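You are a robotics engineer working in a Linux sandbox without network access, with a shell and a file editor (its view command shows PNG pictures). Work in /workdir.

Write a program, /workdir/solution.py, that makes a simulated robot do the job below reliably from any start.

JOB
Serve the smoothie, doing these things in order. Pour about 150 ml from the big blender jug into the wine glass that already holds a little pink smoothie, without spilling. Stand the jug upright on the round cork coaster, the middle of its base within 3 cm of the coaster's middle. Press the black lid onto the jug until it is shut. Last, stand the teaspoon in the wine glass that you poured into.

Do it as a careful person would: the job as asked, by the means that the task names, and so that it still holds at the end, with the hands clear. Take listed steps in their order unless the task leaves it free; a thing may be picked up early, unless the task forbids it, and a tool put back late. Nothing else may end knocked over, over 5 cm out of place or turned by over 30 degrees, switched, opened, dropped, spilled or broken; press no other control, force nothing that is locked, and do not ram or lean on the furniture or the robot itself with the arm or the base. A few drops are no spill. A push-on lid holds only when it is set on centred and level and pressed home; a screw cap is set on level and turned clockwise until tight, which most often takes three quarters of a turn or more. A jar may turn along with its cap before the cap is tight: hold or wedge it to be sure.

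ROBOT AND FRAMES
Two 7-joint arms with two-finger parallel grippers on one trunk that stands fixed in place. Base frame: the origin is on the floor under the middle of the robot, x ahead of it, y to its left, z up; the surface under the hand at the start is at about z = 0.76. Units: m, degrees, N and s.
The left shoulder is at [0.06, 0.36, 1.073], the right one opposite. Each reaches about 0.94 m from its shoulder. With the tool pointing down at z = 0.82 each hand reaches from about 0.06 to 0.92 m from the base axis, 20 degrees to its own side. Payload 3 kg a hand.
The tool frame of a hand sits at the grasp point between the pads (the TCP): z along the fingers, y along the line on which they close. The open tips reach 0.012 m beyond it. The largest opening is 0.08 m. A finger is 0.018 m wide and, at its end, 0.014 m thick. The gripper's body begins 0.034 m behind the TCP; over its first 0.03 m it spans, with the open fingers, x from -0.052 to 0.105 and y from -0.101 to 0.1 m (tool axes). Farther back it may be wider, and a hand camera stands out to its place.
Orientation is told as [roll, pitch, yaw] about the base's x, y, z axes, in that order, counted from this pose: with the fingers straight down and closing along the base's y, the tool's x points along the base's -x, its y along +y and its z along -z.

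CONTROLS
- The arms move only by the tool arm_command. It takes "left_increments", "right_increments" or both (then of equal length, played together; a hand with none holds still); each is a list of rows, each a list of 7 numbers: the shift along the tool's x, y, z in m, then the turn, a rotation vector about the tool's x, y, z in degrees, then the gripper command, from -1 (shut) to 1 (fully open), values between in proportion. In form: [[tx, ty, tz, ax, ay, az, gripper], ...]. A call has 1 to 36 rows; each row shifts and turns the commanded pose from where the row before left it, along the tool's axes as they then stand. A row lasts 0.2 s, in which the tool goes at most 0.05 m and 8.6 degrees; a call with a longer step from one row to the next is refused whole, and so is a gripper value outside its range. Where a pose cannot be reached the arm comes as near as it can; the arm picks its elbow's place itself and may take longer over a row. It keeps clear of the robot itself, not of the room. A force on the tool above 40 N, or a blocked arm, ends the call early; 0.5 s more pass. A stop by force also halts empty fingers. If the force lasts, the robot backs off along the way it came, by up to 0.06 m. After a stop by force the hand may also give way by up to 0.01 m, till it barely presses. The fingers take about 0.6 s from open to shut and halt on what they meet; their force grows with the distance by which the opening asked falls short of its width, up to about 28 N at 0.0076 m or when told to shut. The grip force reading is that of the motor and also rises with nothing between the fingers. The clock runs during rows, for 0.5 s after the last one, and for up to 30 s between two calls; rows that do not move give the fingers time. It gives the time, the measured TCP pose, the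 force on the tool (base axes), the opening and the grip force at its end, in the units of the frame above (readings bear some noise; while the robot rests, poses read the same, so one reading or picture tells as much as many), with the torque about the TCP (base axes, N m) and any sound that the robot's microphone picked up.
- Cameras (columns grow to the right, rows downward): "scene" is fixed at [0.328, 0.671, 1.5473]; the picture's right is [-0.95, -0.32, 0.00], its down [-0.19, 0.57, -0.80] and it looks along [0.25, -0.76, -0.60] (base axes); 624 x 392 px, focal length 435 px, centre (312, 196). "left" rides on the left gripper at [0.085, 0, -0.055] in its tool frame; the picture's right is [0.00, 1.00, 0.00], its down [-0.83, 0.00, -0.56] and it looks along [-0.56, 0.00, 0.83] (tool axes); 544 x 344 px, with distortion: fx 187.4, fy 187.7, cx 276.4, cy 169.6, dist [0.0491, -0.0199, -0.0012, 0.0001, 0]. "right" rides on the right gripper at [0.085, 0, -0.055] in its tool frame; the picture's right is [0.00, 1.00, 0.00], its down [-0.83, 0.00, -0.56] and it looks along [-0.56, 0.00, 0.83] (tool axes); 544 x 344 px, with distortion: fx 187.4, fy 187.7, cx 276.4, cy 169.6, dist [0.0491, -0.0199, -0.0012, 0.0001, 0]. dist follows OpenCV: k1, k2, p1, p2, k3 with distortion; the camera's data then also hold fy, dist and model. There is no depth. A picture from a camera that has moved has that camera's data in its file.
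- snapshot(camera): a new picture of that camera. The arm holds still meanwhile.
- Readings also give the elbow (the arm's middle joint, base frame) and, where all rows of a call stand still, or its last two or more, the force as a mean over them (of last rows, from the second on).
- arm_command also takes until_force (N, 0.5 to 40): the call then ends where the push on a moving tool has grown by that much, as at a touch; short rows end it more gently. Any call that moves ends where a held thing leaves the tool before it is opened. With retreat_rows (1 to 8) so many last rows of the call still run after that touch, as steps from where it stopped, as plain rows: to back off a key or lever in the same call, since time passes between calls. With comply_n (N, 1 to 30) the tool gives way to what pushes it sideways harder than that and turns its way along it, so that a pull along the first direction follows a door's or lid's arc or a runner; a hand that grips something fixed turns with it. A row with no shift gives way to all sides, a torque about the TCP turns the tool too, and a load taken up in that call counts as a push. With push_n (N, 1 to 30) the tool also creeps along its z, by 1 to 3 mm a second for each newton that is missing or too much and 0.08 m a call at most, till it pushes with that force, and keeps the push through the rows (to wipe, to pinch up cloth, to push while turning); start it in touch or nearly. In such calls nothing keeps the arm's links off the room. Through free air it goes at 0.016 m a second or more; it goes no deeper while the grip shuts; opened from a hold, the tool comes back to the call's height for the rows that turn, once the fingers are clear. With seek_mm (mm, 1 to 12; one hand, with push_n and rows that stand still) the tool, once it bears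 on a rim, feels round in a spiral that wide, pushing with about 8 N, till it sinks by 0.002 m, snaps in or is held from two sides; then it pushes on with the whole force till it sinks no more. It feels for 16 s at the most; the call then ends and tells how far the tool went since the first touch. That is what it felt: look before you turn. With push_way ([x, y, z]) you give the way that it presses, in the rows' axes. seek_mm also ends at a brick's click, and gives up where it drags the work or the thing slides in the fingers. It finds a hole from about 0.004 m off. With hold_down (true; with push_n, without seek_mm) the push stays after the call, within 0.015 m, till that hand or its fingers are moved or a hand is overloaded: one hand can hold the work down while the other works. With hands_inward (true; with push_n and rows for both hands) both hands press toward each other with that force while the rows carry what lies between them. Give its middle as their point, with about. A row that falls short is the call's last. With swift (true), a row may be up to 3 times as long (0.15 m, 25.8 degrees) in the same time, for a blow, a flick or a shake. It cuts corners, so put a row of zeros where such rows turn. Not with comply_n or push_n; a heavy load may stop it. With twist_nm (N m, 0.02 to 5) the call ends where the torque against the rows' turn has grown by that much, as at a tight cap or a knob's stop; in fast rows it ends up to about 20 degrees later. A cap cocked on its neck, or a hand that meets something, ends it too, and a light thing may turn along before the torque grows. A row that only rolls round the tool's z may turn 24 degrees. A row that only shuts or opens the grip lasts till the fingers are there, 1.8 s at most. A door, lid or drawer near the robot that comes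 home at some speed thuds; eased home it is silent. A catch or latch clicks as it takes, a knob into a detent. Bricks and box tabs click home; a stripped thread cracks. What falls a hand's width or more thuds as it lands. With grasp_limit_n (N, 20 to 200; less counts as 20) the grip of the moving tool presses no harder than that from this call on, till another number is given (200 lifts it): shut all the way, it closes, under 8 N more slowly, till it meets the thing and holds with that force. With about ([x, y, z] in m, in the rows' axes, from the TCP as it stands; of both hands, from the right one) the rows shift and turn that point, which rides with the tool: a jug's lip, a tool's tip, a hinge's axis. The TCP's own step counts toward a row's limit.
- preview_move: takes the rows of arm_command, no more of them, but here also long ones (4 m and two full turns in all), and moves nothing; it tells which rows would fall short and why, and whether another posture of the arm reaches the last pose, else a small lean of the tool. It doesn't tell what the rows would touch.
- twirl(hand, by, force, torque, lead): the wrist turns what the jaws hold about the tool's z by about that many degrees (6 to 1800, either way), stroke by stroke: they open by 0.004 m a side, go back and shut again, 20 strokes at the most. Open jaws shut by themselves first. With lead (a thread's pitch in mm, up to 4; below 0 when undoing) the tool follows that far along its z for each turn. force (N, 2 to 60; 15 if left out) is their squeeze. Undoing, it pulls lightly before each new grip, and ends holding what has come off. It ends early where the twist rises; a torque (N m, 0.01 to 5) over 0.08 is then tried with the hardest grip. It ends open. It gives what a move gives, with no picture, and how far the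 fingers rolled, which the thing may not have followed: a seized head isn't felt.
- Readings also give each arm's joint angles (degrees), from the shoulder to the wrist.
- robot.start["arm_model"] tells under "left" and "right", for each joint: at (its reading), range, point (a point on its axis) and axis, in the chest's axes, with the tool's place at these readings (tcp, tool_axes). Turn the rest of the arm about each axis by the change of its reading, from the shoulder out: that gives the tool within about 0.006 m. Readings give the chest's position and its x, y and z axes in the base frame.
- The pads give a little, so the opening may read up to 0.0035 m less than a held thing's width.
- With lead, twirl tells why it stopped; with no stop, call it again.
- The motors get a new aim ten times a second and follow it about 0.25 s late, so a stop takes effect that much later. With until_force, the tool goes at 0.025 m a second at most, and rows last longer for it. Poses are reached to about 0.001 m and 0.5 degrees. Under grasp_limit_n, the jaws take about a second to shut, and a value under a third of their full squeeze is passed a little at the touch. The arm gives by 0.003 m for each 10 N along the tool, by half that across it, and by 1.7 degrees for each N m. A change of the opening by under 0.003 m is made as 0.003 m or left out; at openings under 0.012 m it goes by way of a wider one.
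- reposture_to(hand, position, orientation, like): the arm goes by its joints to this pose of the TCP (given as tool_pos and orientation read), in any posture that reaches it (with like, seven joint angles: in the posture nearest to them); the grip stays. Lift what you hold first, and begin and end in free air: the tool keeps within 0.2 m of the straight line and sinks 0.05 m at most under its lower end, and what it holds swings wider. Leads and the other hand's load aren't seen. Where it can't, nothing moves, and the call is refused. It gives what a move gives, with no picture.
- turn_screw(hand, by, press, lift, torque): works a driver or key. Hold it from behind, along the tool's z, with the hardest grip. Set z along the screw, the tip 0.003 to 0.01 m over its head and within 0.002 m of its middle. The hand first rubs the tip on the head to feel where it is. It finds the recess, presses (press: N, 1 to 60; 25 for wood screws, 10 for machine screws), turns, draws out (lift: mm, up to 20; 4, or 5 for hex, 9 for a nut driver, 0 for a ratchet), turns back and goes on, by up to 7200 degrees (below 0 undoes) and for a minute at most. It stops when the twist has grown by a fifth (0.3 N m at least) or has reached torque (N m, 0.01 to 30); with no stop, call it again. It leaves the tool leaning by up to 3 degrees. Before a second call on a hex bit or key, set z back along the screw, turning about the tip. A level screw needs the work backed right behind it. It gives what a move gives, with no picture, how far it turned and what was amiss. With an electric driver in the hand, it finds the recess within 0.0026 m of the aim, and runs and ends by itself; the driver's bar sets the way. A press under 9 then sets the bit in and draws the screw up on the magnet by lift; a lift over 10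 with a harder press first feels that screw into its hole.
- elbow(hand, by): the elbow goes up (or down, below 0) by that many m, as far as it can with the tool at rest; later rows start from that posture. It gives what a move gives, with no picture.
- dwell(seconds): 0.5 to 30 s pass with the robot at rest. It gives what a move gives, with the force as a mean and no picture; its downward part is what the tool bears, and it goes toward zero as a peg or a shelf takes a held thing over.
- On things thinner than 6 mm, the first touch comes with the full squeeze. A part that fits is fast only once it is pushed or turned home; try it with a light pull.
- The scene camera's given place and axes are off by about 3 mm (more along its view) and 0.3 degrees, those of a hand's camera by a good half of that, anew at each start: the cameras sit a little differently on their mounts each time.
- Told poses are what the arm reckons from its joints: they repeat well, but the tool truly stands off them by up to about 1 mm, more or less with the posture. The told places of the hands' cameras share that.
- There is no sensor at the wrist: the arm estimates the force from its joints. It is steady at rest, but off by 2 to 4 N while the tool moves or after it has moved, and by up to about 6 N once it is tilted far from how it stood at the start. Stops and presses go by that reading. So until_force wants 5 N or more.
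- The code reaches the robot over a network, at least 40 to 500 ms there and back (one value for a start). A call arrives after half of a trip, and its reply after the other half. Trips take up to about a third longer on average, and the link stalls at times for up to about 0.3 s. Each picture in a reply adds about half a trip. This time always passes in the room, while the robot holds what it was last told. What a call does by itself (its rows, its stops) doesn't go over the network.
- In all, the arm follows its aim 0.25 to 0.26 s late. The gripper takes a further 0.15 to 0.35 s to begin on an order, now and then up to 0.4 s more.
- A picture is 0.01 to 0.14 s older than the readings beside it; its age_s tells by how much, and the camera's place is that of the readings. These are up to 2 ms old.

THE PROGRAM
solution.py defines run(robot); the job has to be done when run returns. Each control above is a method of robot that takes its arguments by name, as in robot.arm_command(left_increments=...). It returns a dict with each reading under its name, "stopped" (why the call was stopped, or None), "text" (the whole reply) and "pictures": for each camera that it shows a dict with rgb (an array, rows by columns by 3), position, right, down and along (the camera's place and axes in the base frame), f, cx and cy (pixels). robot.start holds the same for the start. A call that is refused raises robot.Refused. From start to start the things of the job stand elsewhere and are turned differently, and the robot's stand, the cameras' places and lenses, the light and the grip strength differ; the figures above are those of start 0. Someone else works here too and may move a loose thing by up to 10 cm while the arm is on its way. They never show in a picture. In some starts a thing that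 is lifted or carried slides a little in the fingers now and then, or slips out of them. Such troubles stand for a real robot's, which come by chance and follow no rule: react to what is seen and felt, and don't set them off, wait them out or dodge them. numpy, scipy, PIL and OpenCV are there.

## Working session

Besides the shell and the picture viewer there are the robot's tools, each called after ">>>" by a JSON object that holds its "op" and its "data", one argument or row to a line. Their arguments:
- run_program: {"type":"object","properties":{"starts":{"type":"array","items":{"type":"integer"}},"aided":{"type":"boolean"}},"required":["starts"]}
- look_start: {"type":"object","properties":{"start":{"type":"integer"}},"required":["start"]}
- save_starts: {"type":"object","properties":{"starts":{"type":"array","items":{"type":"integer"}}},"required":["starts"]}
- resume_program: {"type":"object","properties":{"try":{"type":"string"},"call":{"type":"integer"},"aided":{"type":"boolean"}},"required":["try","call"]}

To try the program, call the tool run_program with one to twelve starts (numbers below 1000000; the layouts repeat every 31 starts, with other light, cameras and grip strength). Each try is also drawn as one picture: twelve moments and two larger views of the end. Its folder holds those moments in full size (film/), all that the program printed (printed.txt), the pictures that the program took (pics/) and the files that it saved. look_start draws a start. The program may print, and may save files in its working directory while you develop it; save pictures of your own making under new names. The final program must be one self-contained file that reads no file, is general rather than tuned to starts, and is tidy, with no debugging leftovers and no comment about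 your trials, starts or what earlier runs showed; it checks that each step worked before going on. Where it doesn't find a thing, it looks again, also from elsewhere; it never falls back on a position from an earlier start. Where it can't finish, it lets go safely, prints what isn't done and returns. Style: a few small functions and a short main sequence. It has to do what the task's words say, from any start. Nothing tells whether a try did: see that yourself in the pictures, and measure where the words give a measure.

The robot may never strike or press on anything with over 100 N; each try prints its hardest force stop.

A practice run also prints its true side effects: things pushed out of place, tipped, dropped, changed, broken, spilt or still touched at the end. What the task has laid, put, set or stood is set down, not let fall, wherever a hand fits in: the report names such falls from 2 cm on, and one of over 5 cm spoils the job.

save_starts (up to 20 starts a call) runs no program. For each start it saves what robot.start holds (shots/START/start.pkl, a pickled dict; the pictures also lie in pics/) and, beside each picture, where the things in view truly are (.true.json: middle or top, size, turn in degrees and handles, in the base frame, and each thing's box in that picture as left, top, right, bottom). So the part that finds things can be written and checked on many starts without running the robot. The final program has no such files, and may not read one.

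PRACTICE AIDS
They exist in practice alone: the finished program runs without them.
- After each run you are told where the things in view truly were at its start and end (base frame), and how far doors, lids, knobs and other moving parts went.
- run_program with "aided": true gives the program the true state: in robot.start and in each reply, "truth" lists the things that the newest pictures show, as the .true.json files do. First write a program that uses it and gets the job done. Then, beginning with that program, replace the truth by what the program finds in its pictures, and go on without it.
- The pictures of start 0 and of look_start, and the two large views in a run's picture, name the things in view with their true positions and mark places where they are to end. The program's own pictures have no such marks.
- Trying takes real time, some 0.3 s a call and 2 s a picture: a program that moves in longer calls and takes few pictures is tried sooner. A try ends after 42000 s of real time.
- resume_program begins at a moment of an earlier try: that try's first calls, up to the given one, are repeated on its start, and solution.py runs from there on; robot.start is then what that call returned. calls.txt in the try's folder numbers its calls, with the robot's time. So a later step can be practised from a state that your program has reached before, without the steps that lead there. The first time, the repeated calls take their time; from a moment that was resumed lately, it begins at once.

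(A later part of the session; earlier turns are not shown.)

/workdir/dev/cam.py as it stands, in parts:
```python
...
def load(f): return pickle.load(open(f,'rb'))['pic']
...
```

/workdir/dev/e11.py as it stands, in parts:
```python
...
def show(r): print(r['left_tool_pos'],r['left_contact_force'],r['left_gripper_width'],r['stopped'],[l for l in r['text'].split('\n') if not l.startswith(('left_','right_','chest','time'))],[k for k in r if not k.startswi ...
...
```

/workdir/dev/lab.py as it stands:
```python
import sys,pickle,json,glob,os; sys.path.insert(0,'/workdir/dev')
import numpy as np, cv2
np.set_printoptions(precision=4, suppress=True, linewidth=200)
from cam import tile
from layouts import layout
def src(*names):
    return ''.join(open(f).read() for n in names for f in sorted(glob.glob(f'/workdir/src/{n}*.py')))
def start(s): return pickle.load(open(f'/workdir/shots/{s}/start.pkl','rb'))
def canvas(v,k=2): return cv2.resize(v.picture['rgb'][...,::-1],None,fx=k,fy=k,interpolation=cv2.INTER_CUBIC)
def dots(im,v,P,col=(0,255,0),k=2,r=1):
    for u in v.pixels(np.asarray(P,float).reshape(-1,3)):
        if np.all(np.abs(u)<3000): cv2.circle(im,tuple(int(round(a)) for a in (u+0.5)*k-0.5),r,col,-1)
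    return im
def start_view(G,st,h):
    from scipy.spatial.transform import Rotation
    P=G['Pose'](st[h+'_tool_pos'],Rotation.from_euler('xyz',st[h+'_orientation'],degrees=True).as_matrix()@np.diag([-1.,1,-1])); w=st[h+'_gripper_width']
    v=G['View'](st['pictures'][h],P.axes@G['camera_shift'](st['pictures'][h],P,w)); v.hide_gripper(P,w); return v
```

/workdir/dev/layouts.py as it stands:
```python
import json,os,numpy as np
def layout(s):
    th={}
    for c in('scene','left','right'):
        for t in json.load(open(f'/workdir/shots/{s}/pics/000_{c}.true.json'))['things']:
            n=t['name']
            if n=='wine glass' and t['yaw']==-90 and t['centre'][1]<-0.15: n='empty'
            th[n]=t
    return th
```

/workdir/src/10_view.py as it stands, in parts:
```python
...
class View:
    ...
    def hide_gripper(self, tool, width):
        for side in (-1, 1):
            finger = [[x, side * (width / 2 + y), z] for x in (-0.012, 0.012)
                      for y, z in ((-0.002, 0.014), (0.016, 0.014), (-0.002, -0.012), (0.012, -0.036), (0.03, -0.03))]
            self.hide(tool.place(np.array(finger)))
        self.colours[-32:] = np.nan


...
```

```bash
cd /workdir; cat > dev/show.sh <<'EOF'
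#!/bin/bash
# show.sh run [from] [to]: compact log
awk -v a=${2:-0} -v b=${3:-9999} '{ if ($0 ~ /^ +[0-9]+ +[0-9.]+ /) n=$1; if (n+0>=a && n+0<=b) print }' /workdir/runs/$1/printed.txt | sed -E 's/>go>command//; s/>command//; s/([a-z_]+>)+([a-z_]+>[a-z_]+) /\2 /; s/, / /g; s/STOP stopped in row/STOP/' | cut -c1-${W:-175}
EOF
chmod +x dev/show.sh; grep -hv '^ *[0-9]' runs/027_start8/printed.txt | cut -c1-170
```

```text
shift left [ 0.0011 -0.0035  0.0002]
shift right [ 0.0016  0.0004 -0.0019]
        jug tilt 8.3 heading -64.8 tcp [-0.1185  0.0026  0.1499] z [0.18 0.98 0.1 ] y [ 0.67 -0.2   0.71] w 0.0378
        jug tilt 1.8 heading -64.2 tcp [-0.1187  0.0025  0.1504] z [0.1  0.99 0.08] y [ 0.66 -0.13  0.74] w 0.0388
PLACE [0.56 0.   0.76] 0.5 0.019417720941269197 -0.025301081801816228
        jug tilt 1.6 heading -33.8 tcp [-0.119   0.0037  0.1507] z [0.1  0.99 0.05] y [ 0.66 -0.11  0.74] w 0.039
        jug tilt 3.1 heading -31.2 tcp [-0.1187  0.0032  0.1501] z [0.14 0.98 0.11] y [ 0.66 -0.17  0.73] w 0.039
        jug tilt 59.0 heading -36.9 tcp [-0.1195  0.0009  0.1501] z [0.31 0.95 0.03] y [ 0.94 -0.31  0.1 ] w 0.0192
        jug tilt 59.9 heading -38.9 tcp [-0.1203  0.0009  0.1511] z [0.31 0.95 0.02] y [ 0.95 -0.31  0.1 ] w 0.0192
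POUR tilt 59.9 got -1 flow -1 fit 0.33 [-0.0096  0.0065  0.2316] 106.0 [0.23, 0.03, 0.24]
        jug tilt 61.5 heading -37.9 tcp [-0.1198  0.0012  0.1513] z [0.31 0.95 0.02] y [ 0.95 -0.31  0.11] w 0.0192
POUR tilt 61.5 got -0 flow 1 fit 0.33 [-0.0095  0.0079  0.2309] 107.5 [0.26, -0.02, 0.05]
        jug tilt 62.2 heading -38.3 tcp [-0.1199  0.0013  0.151 ] z [0.3  0.95 0.01] y [ 0.95 -0.3   0.1 ] w 0.0192
POUR tilt 62.2 got -1 flow -1 fit 0.33 [-0.0096  0.0059  0.232 ] 109.0 [0.2, -0.12, 0.27]
        jug tilt 63.8 heading -37.8 tcp [-0.1202  0.0009  0.1512] z [0.3  0.95 0.03] y [ 0.95 -0.3   0.1 ] w 0.0192
POUR tilt 63.8 got -2 flow -1 fit 0.33 [-0.0087  0.0073  0.2299] 110.5 [0.06, 0.01, 0.16]
        jug tilt 65.0 heading -36.3 tcp [-0.121   0.001   0.1511] z [0.31 0.95 0.05] y [ 0.94 -0.31  0.1 ] w 0.0192
POUR tilt 65.0 got -0 flow 2 fit 0.34 [-0.0073  0.0106  0.228 ] 112.1 [0.15, -0.17, 0.15]
        jug tilt 65.8 heading -38.3 tcp [-0.1199  0.0015  0.1509] z [0.3  0.95 0.01] y [ 0.95 -0.3   0.11] w 0.0192
POUR tilt 65.8 got -0 flow -0 fit 0.33 [-0.0113  0.0054  0.2288] 113.7 [0.16, -0.21, 0.13]
        jug tilt 67.2 heading -37.0 tcp [-0.1198  0.0014  0.1515] z [0.31 0.95 0.03] y [ 0.95 -0.31  0.1 ] w 0.0192
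POUR tilt 67.2 got -1 flow -0 fit 0.33 [-0.0086  0.0079  0.2274] 115.2 [-0.05, -0.19, 0.17]
        jug tilt 68.1 heading -37.2 tcp [-0.1191  0.0015  0.1512] z [0.31 0.95 0.03] y [ 0.95 -0.31  0.1 ] w 0.0192
POUR tilt 68.1 got -1 flow 0 fit 0.33 [-0.0096  0.0062  0.2271] 116.7 [-0.02, -0.11, 0.17]
        jug tilt 69.3 heading -36.7 tcp [-0.1199  0.0009  0.1516] z [0.3  0.95 0.03] y [ 0.95 -0.31  0.09] w 0.0192
POUR tilt 69.3 got -1 flow -0 fit 0.33 [-0.0087  0.0074  0.2243] 118.2 [0.05, -0.15, 0.11]
        jug tilt 70.2 heading -37.8 tcp [-0.1193  0.001   0.1517] z [0.3  0.95 0.01] y [ 0.95 -0.3   0.09] w 0.0192
POUR tilt 70.2 got -2 flow -1 fit 0.33 [-0.0098  0.0056  0.225 ] 119.7 [0.08, -0.29, 0.1]
        jug tilt 71.3 heading -36.5 tcp [-0.1199  0.001   0.1515] z [0.31 0.95 0.04] y [ 0.95 -0.31  0.09] w 0.0192
POUR tilt 71.3 got -2 flow 0 fit 0.33 [-0.0084  0.0077  0.2223] 121.2 [0.0, -0.14, 0.21]
        jug tilt 72.0 heading -37.5 tcp [-0.1202  0.0013  0.1511] z [0.3  0.95 0.02] y [ 0.95 -0.3   0.09] w 0.0192
POUR tilt 72.0 got -0 flow 2 fit 0.32 [-0.0089  0.0064  0.2227] 122.9 [-0.03, -0.24, 0.25]
        jug tilt 73.2 heading -38.3 tcp [-0.1196  0.0015  0.1506] z [0.3  0.95 0.01] y [ 0.95 -0.3   0.08] w 0.0192
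POUR tilt 73.2 got 0 flow 1 fit 0.33 [-0.0101  0.0053  0.2238] 124.5 [-0.07, -0.37, 0.15]
        jug tilt 73.8 heading -39.3 tcp [-0.1209  0.0016  0.151 ] z [ 0.3   0.95 -0.01] y [ 0.95 -0.29  0.09] w 0.0192
POUR tilt 73.8 got 58 flow 57 fit 0.39 [-0.0103  0.0041  0.2223] 126.0 [-0.13, -0.28, 0.27]
        jug tilt 74.8 heading -38.8 tcp [-0.1194  0.0011  0.1518] z [ 0.29  0.96 -0.01] y [ 0.95 -0.29  0.08] w 0.0192
POUR tilt 74.8 got 98 flow 41 fit 0.42 [-0.0088  0.0069  0.224 ] 127.5 [-0.03, -0.25, 0.22]
        jug tilt 75.0 heading -38.0 tcp [-0.1193  0.0007  0.1511] z [0.29 0.96 0.01] y [ 0.95 -0.29  0.07] w 0.0192
POUR tilt 75.0 got 117 flow 18 fit 0.41 [-0.0077  0.0088  0.2224] 129.1 [-0.14, -0.31, 0.16]
POUR tilt 75.0 got 131 flow 14 fit 0.43 [-0.0091  0.0078  0.2218] 130.7 [-0.12, -0.31, 0.15]
POUR tilt 75.0 got 123 flow -7 fit 0.40 [-0.0093  0.0069  0.2218] 132.2 [-0.03, -0.2, 0.22]
POUR tilt 75.0 got 123 flow -1 fit 0.40 [-0.0107  0.0069  0.2223] 133.8 [0.0, -0.44, 0.18]
POUR tilt 76.0 got 123 flow 0 fit 0.40 [-0.0095  0.0074  0.2224] 135.4 [-0.09, -0.25, 0.12]
POUR tilt 76.8 got 123 flow 0 fit 0.39 [-0.0102  0.0076  0.2216] 137.0 [-0.04, -0.32, 0.03]
POUR tilt 77.4 got 123 flow 0 fit 0.40 [-0.0088  0.0064  0.2226] 138.5 [-0.15, -0.37, 0.19]
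POUR tilt 78.2 got 123 flow 0 fit 0.40 [-0.0085  0.0065  0.2229] 140.0 [-0.05, -0.44, 0.18]
POUR tilt 79.0 got 122 flow -0 fit 0.40 [-0.0096  0.0079  0.2218] 141.4 [-0.13, -0.44, 0.2]
POUR tilt 79.8 got 122 flow 0 fit 0.40 [-0.01    0.0069  0.2219] 143.1 [-0.12, -0.38, 0.12]
POUR tilt 80.5 got 123 flow 0 fit 0.40 [-0.01    0.0071  0.2219] 144.6 [-0.12, -0.5, 0.14]
POUR tilt 81.2 got 152 flow 29 fit 0.42 [-0.0088  0.008   0.222 ] 146.2 [0.05, -0.4, 0.2]
POURED 181.1876027093609
PLACE [0.56 0.   0.76] 0.5 0.019417720941269197 0.0
PLACE [0.56 0.   0.76] 0.5 0.019417720941269197 0.0
        jug tilt 55.1 heading -39.0 tcp [-0.1196  0.0011  0.1518] z [ 0.25  0.97 -0.07] y [ 0.96 -0.24  0.1 ] w 0.0192
        jug tilt 54.9 heading -32.8 tcp [-0.1208  0.001   0.1541] z [ 0.25  0.97 -0.06] y [ 0.97 -0.24  0.09] w 0.0188
JUG OFF COASTER [ 0.082  -0.0609 -0.0055]
        jug tilt 6.2 heading -39.9 tcp [-0.118   0.0023  0.147 ] z [0.16 0.99 0.07] y [ 0.71 -0.16  0.69] w 0.0355
        jug tilt 1.2 heading -33.9 tcp [-0.1178  0.0013  0.147 ] z [0.14 0.99 0.07] y [ 0.69 -0.15  0.7 ] w 0.0359
        jug tilt 0.2 heading -29.1 tcp [-0.1172  0.001   0.1468] z [0.14 0.99 0.08] y [ 0.69 -0.15  0.71] w 0.0365
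        jug tilt 0.9 heading -29.2 tcp [-0.119   0.0014  0.1475] z [0.12 0.99 0.07] y [ 0.69 -0.14  0.71] w 0.0367
JUG OFF COASTER [ 0.0004 -0.0036  0.0005]
FAILED Failed('the lid was not found')
Traceback (most recent call last):
  File "solution.py", line 827, in run
    try: _run(Spy(robot))
         ~~~~^^^^^^^^^^^^
  File "solution.py", line 798, in run
    shut_jug(left, right, jug)
    ~~~~~~~~^^^^^^^^^^^^^^^^^^
  File "solution.py", line 720, in shut_jug
    take_lid(left)
    ~~~~~~~~^^^^^^
  File "solution.py", line 710, in take_lid
    lid = close_in(left, find_lid, "lid", lambda lid: left.come(down(lid.at + 0.13 * UP)))
  File "solution.py", line 433, in close_in
    thing = thing or locate(arm, finder, name)
                     ~~~~~~^^^^^^^^^^^^^^^^^^^
  File "solution.py", line 427, in locate
    raise Failed(f"the {name} was not found")
<run_path>.Failed: the lid was not found
```

```bash
cd /workdir && grep -h 'POUR\|PLACE\|JUG OFF' runs/027_start21/printed.txt | cut -c1-170 | tail -22; python3 - <<'EOF'
import pickle,sys
sys.path.insert(0,'dev')
import cv2,numpy as np
L=pickle.load(open('runs/027_start8/log.pkl','rb'))
P=[e for e in L if 'pour_up_to' in e['where'] and e['cam']=='right']
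print([t for t in P[-1]['pic']['truth'] if 'wine' in t['name'] or 'jug' in t['name']])
import glob
print(len(glob.glob('runs/027_start8/pics/*.png')), sorted(glob.glob('runs/027_start8/pics/*.png'))[:8],[e['n'] for e in L[:8]])
ims=[]
for e in [P[i] for i in (11,12,13,14,15,16,17,18,21,24,25,26)]:
    im=cv2.imread('runs/027_start8/pics/%03d_right.png'%e['n'])[::-1,::-1]
    ims.append(cv2.resize(im[120:340,150:370],None,fx=2,fy=2,interpolation=cv2.INTER_CUBIC))
cv2.imwrite('v/a.png',np.vstack([np.hstack(ims[i:i+4]) for i in range(0,12,4)]))
EOF
```

```text
POUR tilt 65.9 got -2 flow -2 fit 0.25 [-0.0119  0.0031  0.2287] 119.6 [0.48, -0.31, 0.12]
POUR tilt 66.3 got -1 flow 1 fit 0.25 [-0.0112  0.0025  0.2277] 121.2 [0.38, -0.32, 0.18]
POUR tilt 67.8 got 1 flow 2 fit 0.25 [-0.0109  0.006   0.2259] 122.7 [0.51, -0.46, 0.07]
POUR tilt 68.9 got 13 flow 11 fit 0.29 [-0.0097  0.006   0.2253] 124.2 [0.51, -0.37, 0.03]
POUR tilt 70.0 got 39 flow 27 fit 0.32 [-0.0095  0.005   0.2244] 125.7 [0.54, -0.39, -0.02]
POUR tilt 70.0 got 53 flow 13 fit 0.33 [-0.0113  0.0045  0.2225] 127.2 [0.52, -0.29, 0.09]
POUR tilt 70.0 got 64 flow 11 fit 0.34 [-0.0113  0.0036  0.2225] 128.8 [0.46, -0.27, 0.07]
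POUR tilt 70.0 got 56 flow -8 fit 0.30 [-0.013   0.0035  0.2224] 130.3 [0.45, -0.37, 0.02]
POUR tilt 70.0 got 59 flow 3 fit 0.31 [-0.0104  0.003   0.2235] 131.9 [0.37, -0.3, -0.05]
POUR tilt 71.2 got 59 flow 0 fit 0.31 [-0.0118  0.0039  0.2226] 133.4 [0.25, -0.43, 0.01]
POUR tilt 72.1 got 59 flow -0 fit 0.31 [-0.0115  0.0028  0.2205] 134.9 [0.21, -0.42, 0.04]
POUR tilt 72.8 got 59 flow -0 fit 0.30 [-0.0112  0.0018  0.2217] 136.5 [0.2, -0.45, -0.07]
POUR tilt 73.1 got 55 flow -3 fit 0.31 [-0.0101  0.0056  0.2239] 138.0 [0.28, -0.48, -0.11]
POUR tilt 74.2 got 60 flow 4 fit 0.31 [-0.0115  0.0067  0.2224] 139.5 [0.19, -0.54, 0.02]
POUR tilt 73.3 got 56 flow -4 fit 0.30 [-0.0097 -0.0058  0.2257] 141.7 [0.28, -0.45, 0.19]
POUR tilt 74.2 got 55 flow -1 fit 0.31 [-0.0128 -0.0051  0.2234] 143.3 [0.28, -0.47, -0.04]
POUR tilt 74.8 got 120 flow 64 fit 0.35 [-0.0088  0.0045  0.2241] 145.9 [0.39, -0.4, 0.16]
POURED 153.666923377764
PLACE [0.6  0.18 0.76] 0.0 0.026000195217870076 0.009435207020574992
PLACE [0.6  0.18 0.76] 0.0 0.026000195217870076 0.009435207020574992
JUG OFF COASTER [-0.0479  0.0524 -0.0045]
JUG OFF COASTER [ 0.0007 -0.0023  0.0005]
[{'name': 'blender jug', 'centre': [0.555, 0.185, 1.031], 'size': [0.205, 0.143, 0.225], 'yaw': -43.0, 'tilt': 60, 'foot_top_z': [0.885, 1.176], 'handles': [[0.549, 0.189, 1.128]]}, {'name': 'wine glass', 'centre': [0.681, 0.086, 0.86], 'size': [0.077, 0.077, 0.2], 'yaw': 106.0, 'tilt': 0, 'foot_top_z': [0.76, 0.96]}]
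110 ['runs/027_start8/pics/000_left.png', 'runs/027_start8/pics/000_right.png', 'runs/027_start8/pics/000_scene.png', 'runs/027_start8/pics/001_right.png', 'runs/027_start8/pics/004_left.png', 'runs/027_start8/pics/007_left.png', 'runs/027_start8/pics/009_right.png', 'runs/027_start8/pics/013_right.png'] [1, 4, 6, 8, 11, 19, 25, 26][ WARN:0@0.021] global loadsave.cpp:275 findDecoder imread_('runs/027_start8/pics/108_right.png'): can't open/read file: check file path/integrity
Traceback (most recent call last):
  File "<stdin>", line 11, in <module>
TypeError: 'NoneType' object is not subscriptable
```

View /workdir/v/a.png

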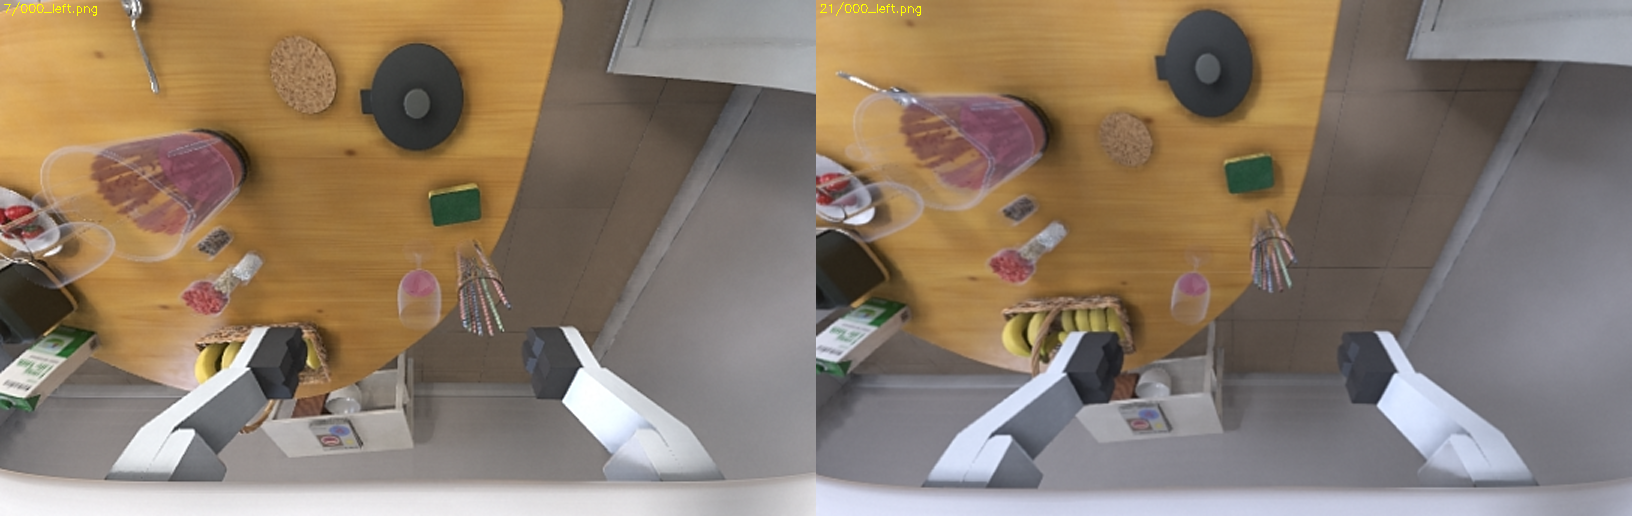

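```bash
cd /workdir && cat >> dev/lab.py <<'EOF'
def load_run(name):
    d=f'/workdir/runs/{name}'; L=pickle.load(open(d+'/log.pkl','rb'))
    F=sorted(f for f in glob.glob(d+'/pics/*.png') if not os.path.basename(f).startswith('000'))
    F=F[len(F)-len(L):]
    for e,f in zip(L,F):
        assert e['cam'] in f,(f,e['cam']); e['file']=f; e['run']=name
    return L
def pose_of(G,r,h):
    from scipy.spatial.transform import Rotation
    return G['Pose'](r[h+'_tool_pos'],Rotation.from_euler('xyz',r[h+'_orientation'],degrees=True).as_matrix()@np.diag([-1.,1,-1]))
def view_of(G,e,hide=True):
    p=dict(e['pic']); p['rgb']=cv2.imread(e['file'])[...,::-1]; h=e['cam']
    if h=='scene': return G['View'](p)
    P=pose_of(G,e['r'],h); v=G['View'](p,P.axes@e['shift']); v.tool=P
    if hide: v.hide_gripper(P,e['r'][h+'_gripper_width'])
    return v
def grid(ims,cols,out='a'):
    h=max(i.shape[0] for i in ims); w=max(i.shape[1] for i in ims); M=np.zeros((-(-len(ims)//cols)*h,cols*w,3),np.uint8)
    for k,i in enumerate(ims): r,c=divmod(k,cols); M[r*h:r*h+i.shape[0],c*w:c*w+i.shape[1]]=i
    cv2.imwrite(f'/workdir/v/{out}.png',M)
def label(im,t):
    im=np.ascontiguousarray(im); cv2.putText(im,str(t),(3,14),0,0.5,(0,255,255),1); return im
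EOF
cd dev; python3 - <<'EOF'
from lab import *
L=load_run('027_start8')
P=[e for e in L if 'pour_up_to' in e['where'] and e['cam']=='right']
grid([label(cv2.resize(cv2.imread(P[i]['file'])[::-1,::-1][120:340,150:370],None,fx=2,fy=2,interpolation=cv2.INTER_CUBIC),i) for i in (11,12,13,14,15,16,17,18,21,24,25,26)],4)
EOF
```

```text
(no output)
```

View /workdir/v/a.png

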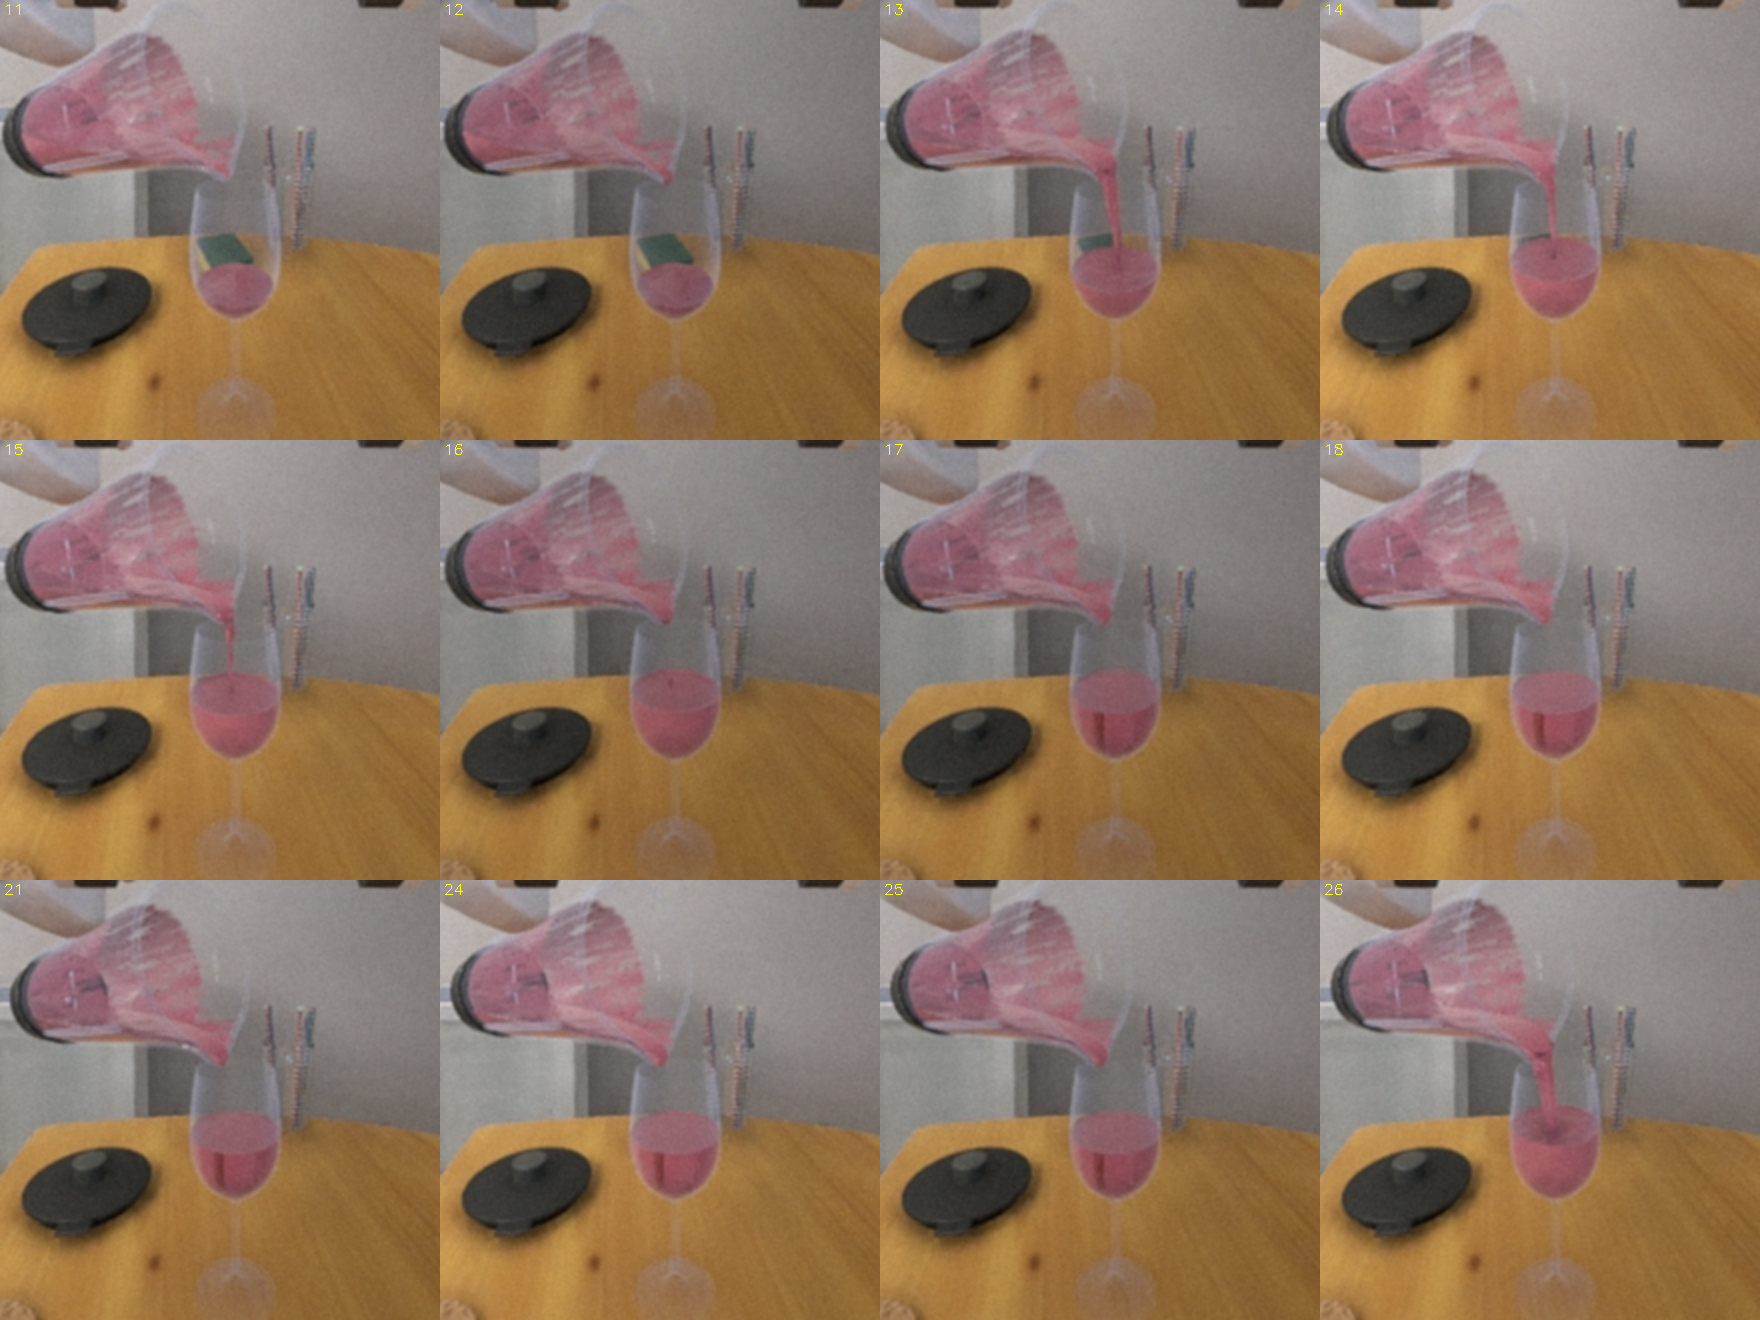

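```bash
cd /workdir && ls && wc -l src/*.py dev/*.py && cat src/00_head.py src/10_view.py
```

```text
__pycache__
dev
mk.sh
pics
runs
shots
solution.py
src
start0
v
   97 src/00_head.py
  104 src/10_view.py
  131 src/20_arm.py
   78 src/30_round.py
  389 src/40_steps.py
   36 dev/aid.py
    1 dev/aid_all.py
   42 dev/base.py
   33 dev/cam.py
   22 dev/e1.py
   14 dev/e10.py
   11 dev/e11.py
   12 dev/e12.py
   23 dev/e13.py
   29 dev/e2.py
   33 dev/e3.py
   23 dev/e4.py
   15 dev/e5.py
   14 dev/e6.py
   11 dev/e7.py
   16 dev/e8.py
   20 dev/e9.py
   31 dev/ex.py
   31 dev/kin.py
   39 dev/lab.py
    9 dev/layouts.py
   30 dev/log.py
   13 dev/mont.py
   17 dev/p1.py
   31 dev/p2.py
   11 dev/p3.py
    6 dev/p4.py
   22 dev/p5.py
   25 dev/p6.py
   25 dev/plan0.py
   38 dev/plan1.py
   15 dev/pour1.py
   17 dev/t_cal.py
   10 dev/t_col.py
   10 dev/t_level.py
   15 dev/t_plan.py
   11 dev/t_round.py
   12 dev/t_wood.py
    9 dev/tab.py
    5 dev/tab2.py
   11 dev/x1.py
   11 dev/x2.py
   50 dev/x3.py
   53 dev/x4.py
 1711 total
"""Serve the smoothie: pour 150 ml, stand the jug on the coaster, shut it, put the spoon in the glass.

The right hand turns the jug on the table, and then lends its camera while the left hand
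pours. Things are found by laying outlines of their known shapes over the pictures.
"""
import cv2
import numpy as np
from scipy.spatial.transform import Rotation

TABLE = 0.76
X, Y, UP = np.eye(3)
SHOULDER = {"left": np.array([0.06, 0.36, 1.073]), "right": np.array([0.06, -0.36, 1.073])}


class Failed(Exception):
    """A step that could not be done."""


# ---------------------------------------------------------------- geometry

class Pose:
    """A place and three axes (as columns), or a stack of such."""

    def __init__(self, at, axes):
        self.at, self.axes = np.asarray(at, float), np.asarray(axes, float)

    @property
    def heading(self):
        return heading_of(self.axes[:, 1]) - 90

    @property
    def tilt(self):
        return np.degrees(np.arccos(min(1.0, self.axes[2, 2])))

    def place(self, points):
        return self.at[..., None, :] + points @ self.axes.swapaxes(-1, -2)

    def __matmul__(self, other):
        return Pose(self.at + (self.axes @ other.at[..., None])[..., 0], self.axes @ other.axes)

    def __add__(self, shift):
        return Pose(self.at + shift, self.axes)

    def inverse(self):
        return Pose(-self.at @ self.axes, self.axes.T)

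    def backed(self, distance):
        return self + -distance * self.axes[:, 2]

    def gap(self, other):
        """Distance and angle to another pose."""
        turning = Rotation.from_matrix(self.axes.T @ other.axes)
        return np.linalg.norm(other.at - self.at), np.degrees(turning.magnitude())


def unit(v):
    return v / np.linalg.norm(v, axis=-1, keepdims=True)


def turn(degrees):
    """The rotation for a rotation vector."""
    return Rotation.from_rotvec(degrees, degrees=True).as_matrix()


def toward(degrees):
    """Level unit vectors with these headings."""
    a = np.radians(degrees)
    return np.stack([np.cos(a), np.sin(a), np.zeros_like(a)], -1)


def heading_of(v):
    return np.degrees(np.arctan2(v[..., 1], v[..., 0]))


def wrapped(degrees, around=0.0):
    return around + (degrees - around + 180) % 360 - 180


def at_height(point, z):
    return np.array([point[0], point[1], z])


def apart(a, b):
    """Distance between two places, seen from above."""
    return np.linalg.norm((a - b)[..., :2], axis=-1)


def standing(at, heading, tilt=0.0):
    """The pose of a thing that points along `heading` and leans that way by `tilt`."""
    return Pose(at, turn(heading * UP) @ turn(tilt * Y))


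def down(at, heading=0.0, tip=0.0):
    """The tool's pose with the fingers down, tipped by `tip` toward `heading`, where its camera looks."""
    return Pose(at, turn(heading * UP) @ turn((180 - tip) * Y))


# ---------------------------------------------------------------- pictures

PINK, BLUE, LIGHT = range(3)
ROUND = toward(np.arange(0.0, 360.0, 10.0))
COMPASS = ROUND[:, :2].astype(np.float32)
TABLE_GRID = np.mgrid[0.3:1.05:0.01, -0.55:0.5:0.01, TABLE:TABLE:1j].reshape(3, -1).T


class View:
    """A picture whose pinkness, blueness and lightness can be read at points of the room."""

    def __init__(self, picture, shift=0.0):
        self.picture = picture
        self.eye = np.array(picture["position"]) + shift
        self.axes = np.array([picture[k] for k in ("right", "down", "along")]).T
        r, g, b = cv2.split(cv2.GaussianBlur(picture["rgb"].astype(np.float32), (0, 0), 0.7))
        total = r + g + b + 30
        self.colours = cv2.merge([(r + b - 2 * g) / total, (b - (r + g) / 2) / total, np.log(total)])

    def pixels(self, points):
        c = self.picture
        x, y, z = np.moveaxis(((points - self.eye) @ self.axes).astype(np.float32), -1, 0)
        z = np.maximum(z, np.hypot(x, y) / 2)
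        x, y = x / z, y / z
        k1, k2, p1, p2, k3 = (float(k) for k in c.get("dist", [0] * 5))
        r2 = x * x + y * y
        radial = 1 + r2 * (k1 + r2 * (k2 + r2 * k3))
        u = x * radial + 2 * p1 * x * y + p2 * (r2 + 2 * x * x)
        v = y * radial + 2 * p2 * x * y + p1 * (r2 + 2 * y * y)
        return np.stack([c["f"] * u + c["cx"], c.get("fy", c["f"]) * v + c["cy"]], -1).astype(np.float32) - 0.5

    def sample(self, pixels):
        """The colours at these pixels; NaN where nothing can be seen."""
        grid = pixels.reshape(len(pixels), -1, 2)
        seen = cv2.remap(self.colours, grid, None, cv2.INTER_LINEAR, borderValue=(np.nan,) * 3)
        return seen.reshape(*pixels.shape[:-1], 3)

    def read(self, points):
        return self.sample(self.pixels(points))

    def across_outline(self, body, share):
        """The colours inside and outside the outline of a convex body, by this share of its size."""
        pixels = self.pixels(body)
        corners = np.take_along_axis(pixels, (COMPASS @ pixels.swapaxes(1, 2)).argmax(-1)[..., None], 1)
        middle = corners.mean(1, keepdims=True)
        spokes = (corners + np.roll(corners, 1, 1)) / 2 - middle
        return self.sample(middle + spokes * (1 - share)), self.sample(middle + spokes * (1 + share))

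    def room(self, points):
        """How far around each point there is nothing between the camera and bare wood."""
        table = self.read(TABLE_GRID[None])[0]
        wood = np.median(table[table[:, BLUE] <= np.nanpercentile(table[:, BLUE], 25)], 0)
        bare = (likeness(self.colours, wood[PINK], wood[BLUE], 0.05) > 0.37).astype(np.uint8)
        bare = cv2.morphologyEx(bare, cv2.MORPH_CLOSE, np.ones((3, 3), np.uint8))
        pixels = cv2.remap(cv2.distanceTransform(bare, cv2.DIST_L2, 3), self.pixels(points), None, cv2.INTER_LINEAR)
        return pixels * ((points - self.eye) @ self.axes[:, 2]) / self.picture["f"]

    def hide(self, corners):
        outline = cv2.convexHull(self.pixels(corners).round().astype(np.int32))
        cv2.fillConvexPoly(self.colours, outline, (np.nan,) * 3)

    def hide_gripper(self, tool, width):
        for side in (-1, 1):
            finger = [[x, side * (width / 2 + y), z] for x in (-0.012, 0.012)
                      for y, z in ((-0.002, 0.014), (0.016, 0.014), (-0.002, -0.012), (0.012, -0.036), (0.03, -0.03))]
            self.hide(tool.place(np.array(finger)))
        self.colours[-32:] = np.nan


def likeness(colours, pink, blue, slack):
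    return np.exp(-((colours[..., PINK] - pink) ** 2 + (colours[..., BLUE] - blue) ** 2) / slack ** 2)


def vote(values, scale):
    """Mean of soft votes from -1 to 1 along the last axis; unseen points abstain."""
    return np.nan_to_num(np.tanh(values / scale)).mean(-1)


def search(score, start, spread, rounds=7, count=400):
    """The best parameters near `start` and their score, by ever narrower random draws."""
    draws = np.random.default_rng(0)
    best, spread = np.array(start, float), np.array(spread, float)
    for _ in range(rounds):
        trials = best + spread * draws.uniform(-1, 1, (count, len(best)))
        trials[0] = best
        scores = score(trials)
        best, spread = trials[scores.argmax()], spread * 0.55
    return best, scores.max()


def camera_shift(picture, tool, width):
    """How far a hand's camera sits off its told place (tool axes), from the edges of the pads."""
    view = View(picture)
    steps = np.linspace(-0.007, 0.007, 8)
    edge = np.array([[0.0083, 0.0095, s + 0.0027] for s in steps] + [[s - 0.0007, 0.008, -0.0063] for s in steps])

    def score(shifts):
        def light(outward):
            one = edge + (width / 2 + outward) * Y
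            return view.read(tool.place(np.r_[one, one * [1, -1, 1]] - shifts[:, None]))[..., LIGHT]
        return vote(light(0.0008) - light(-0.0008), 1.0)
    return search(score, np.zeros(3), [0.006] * 3, count=800)[0]
```

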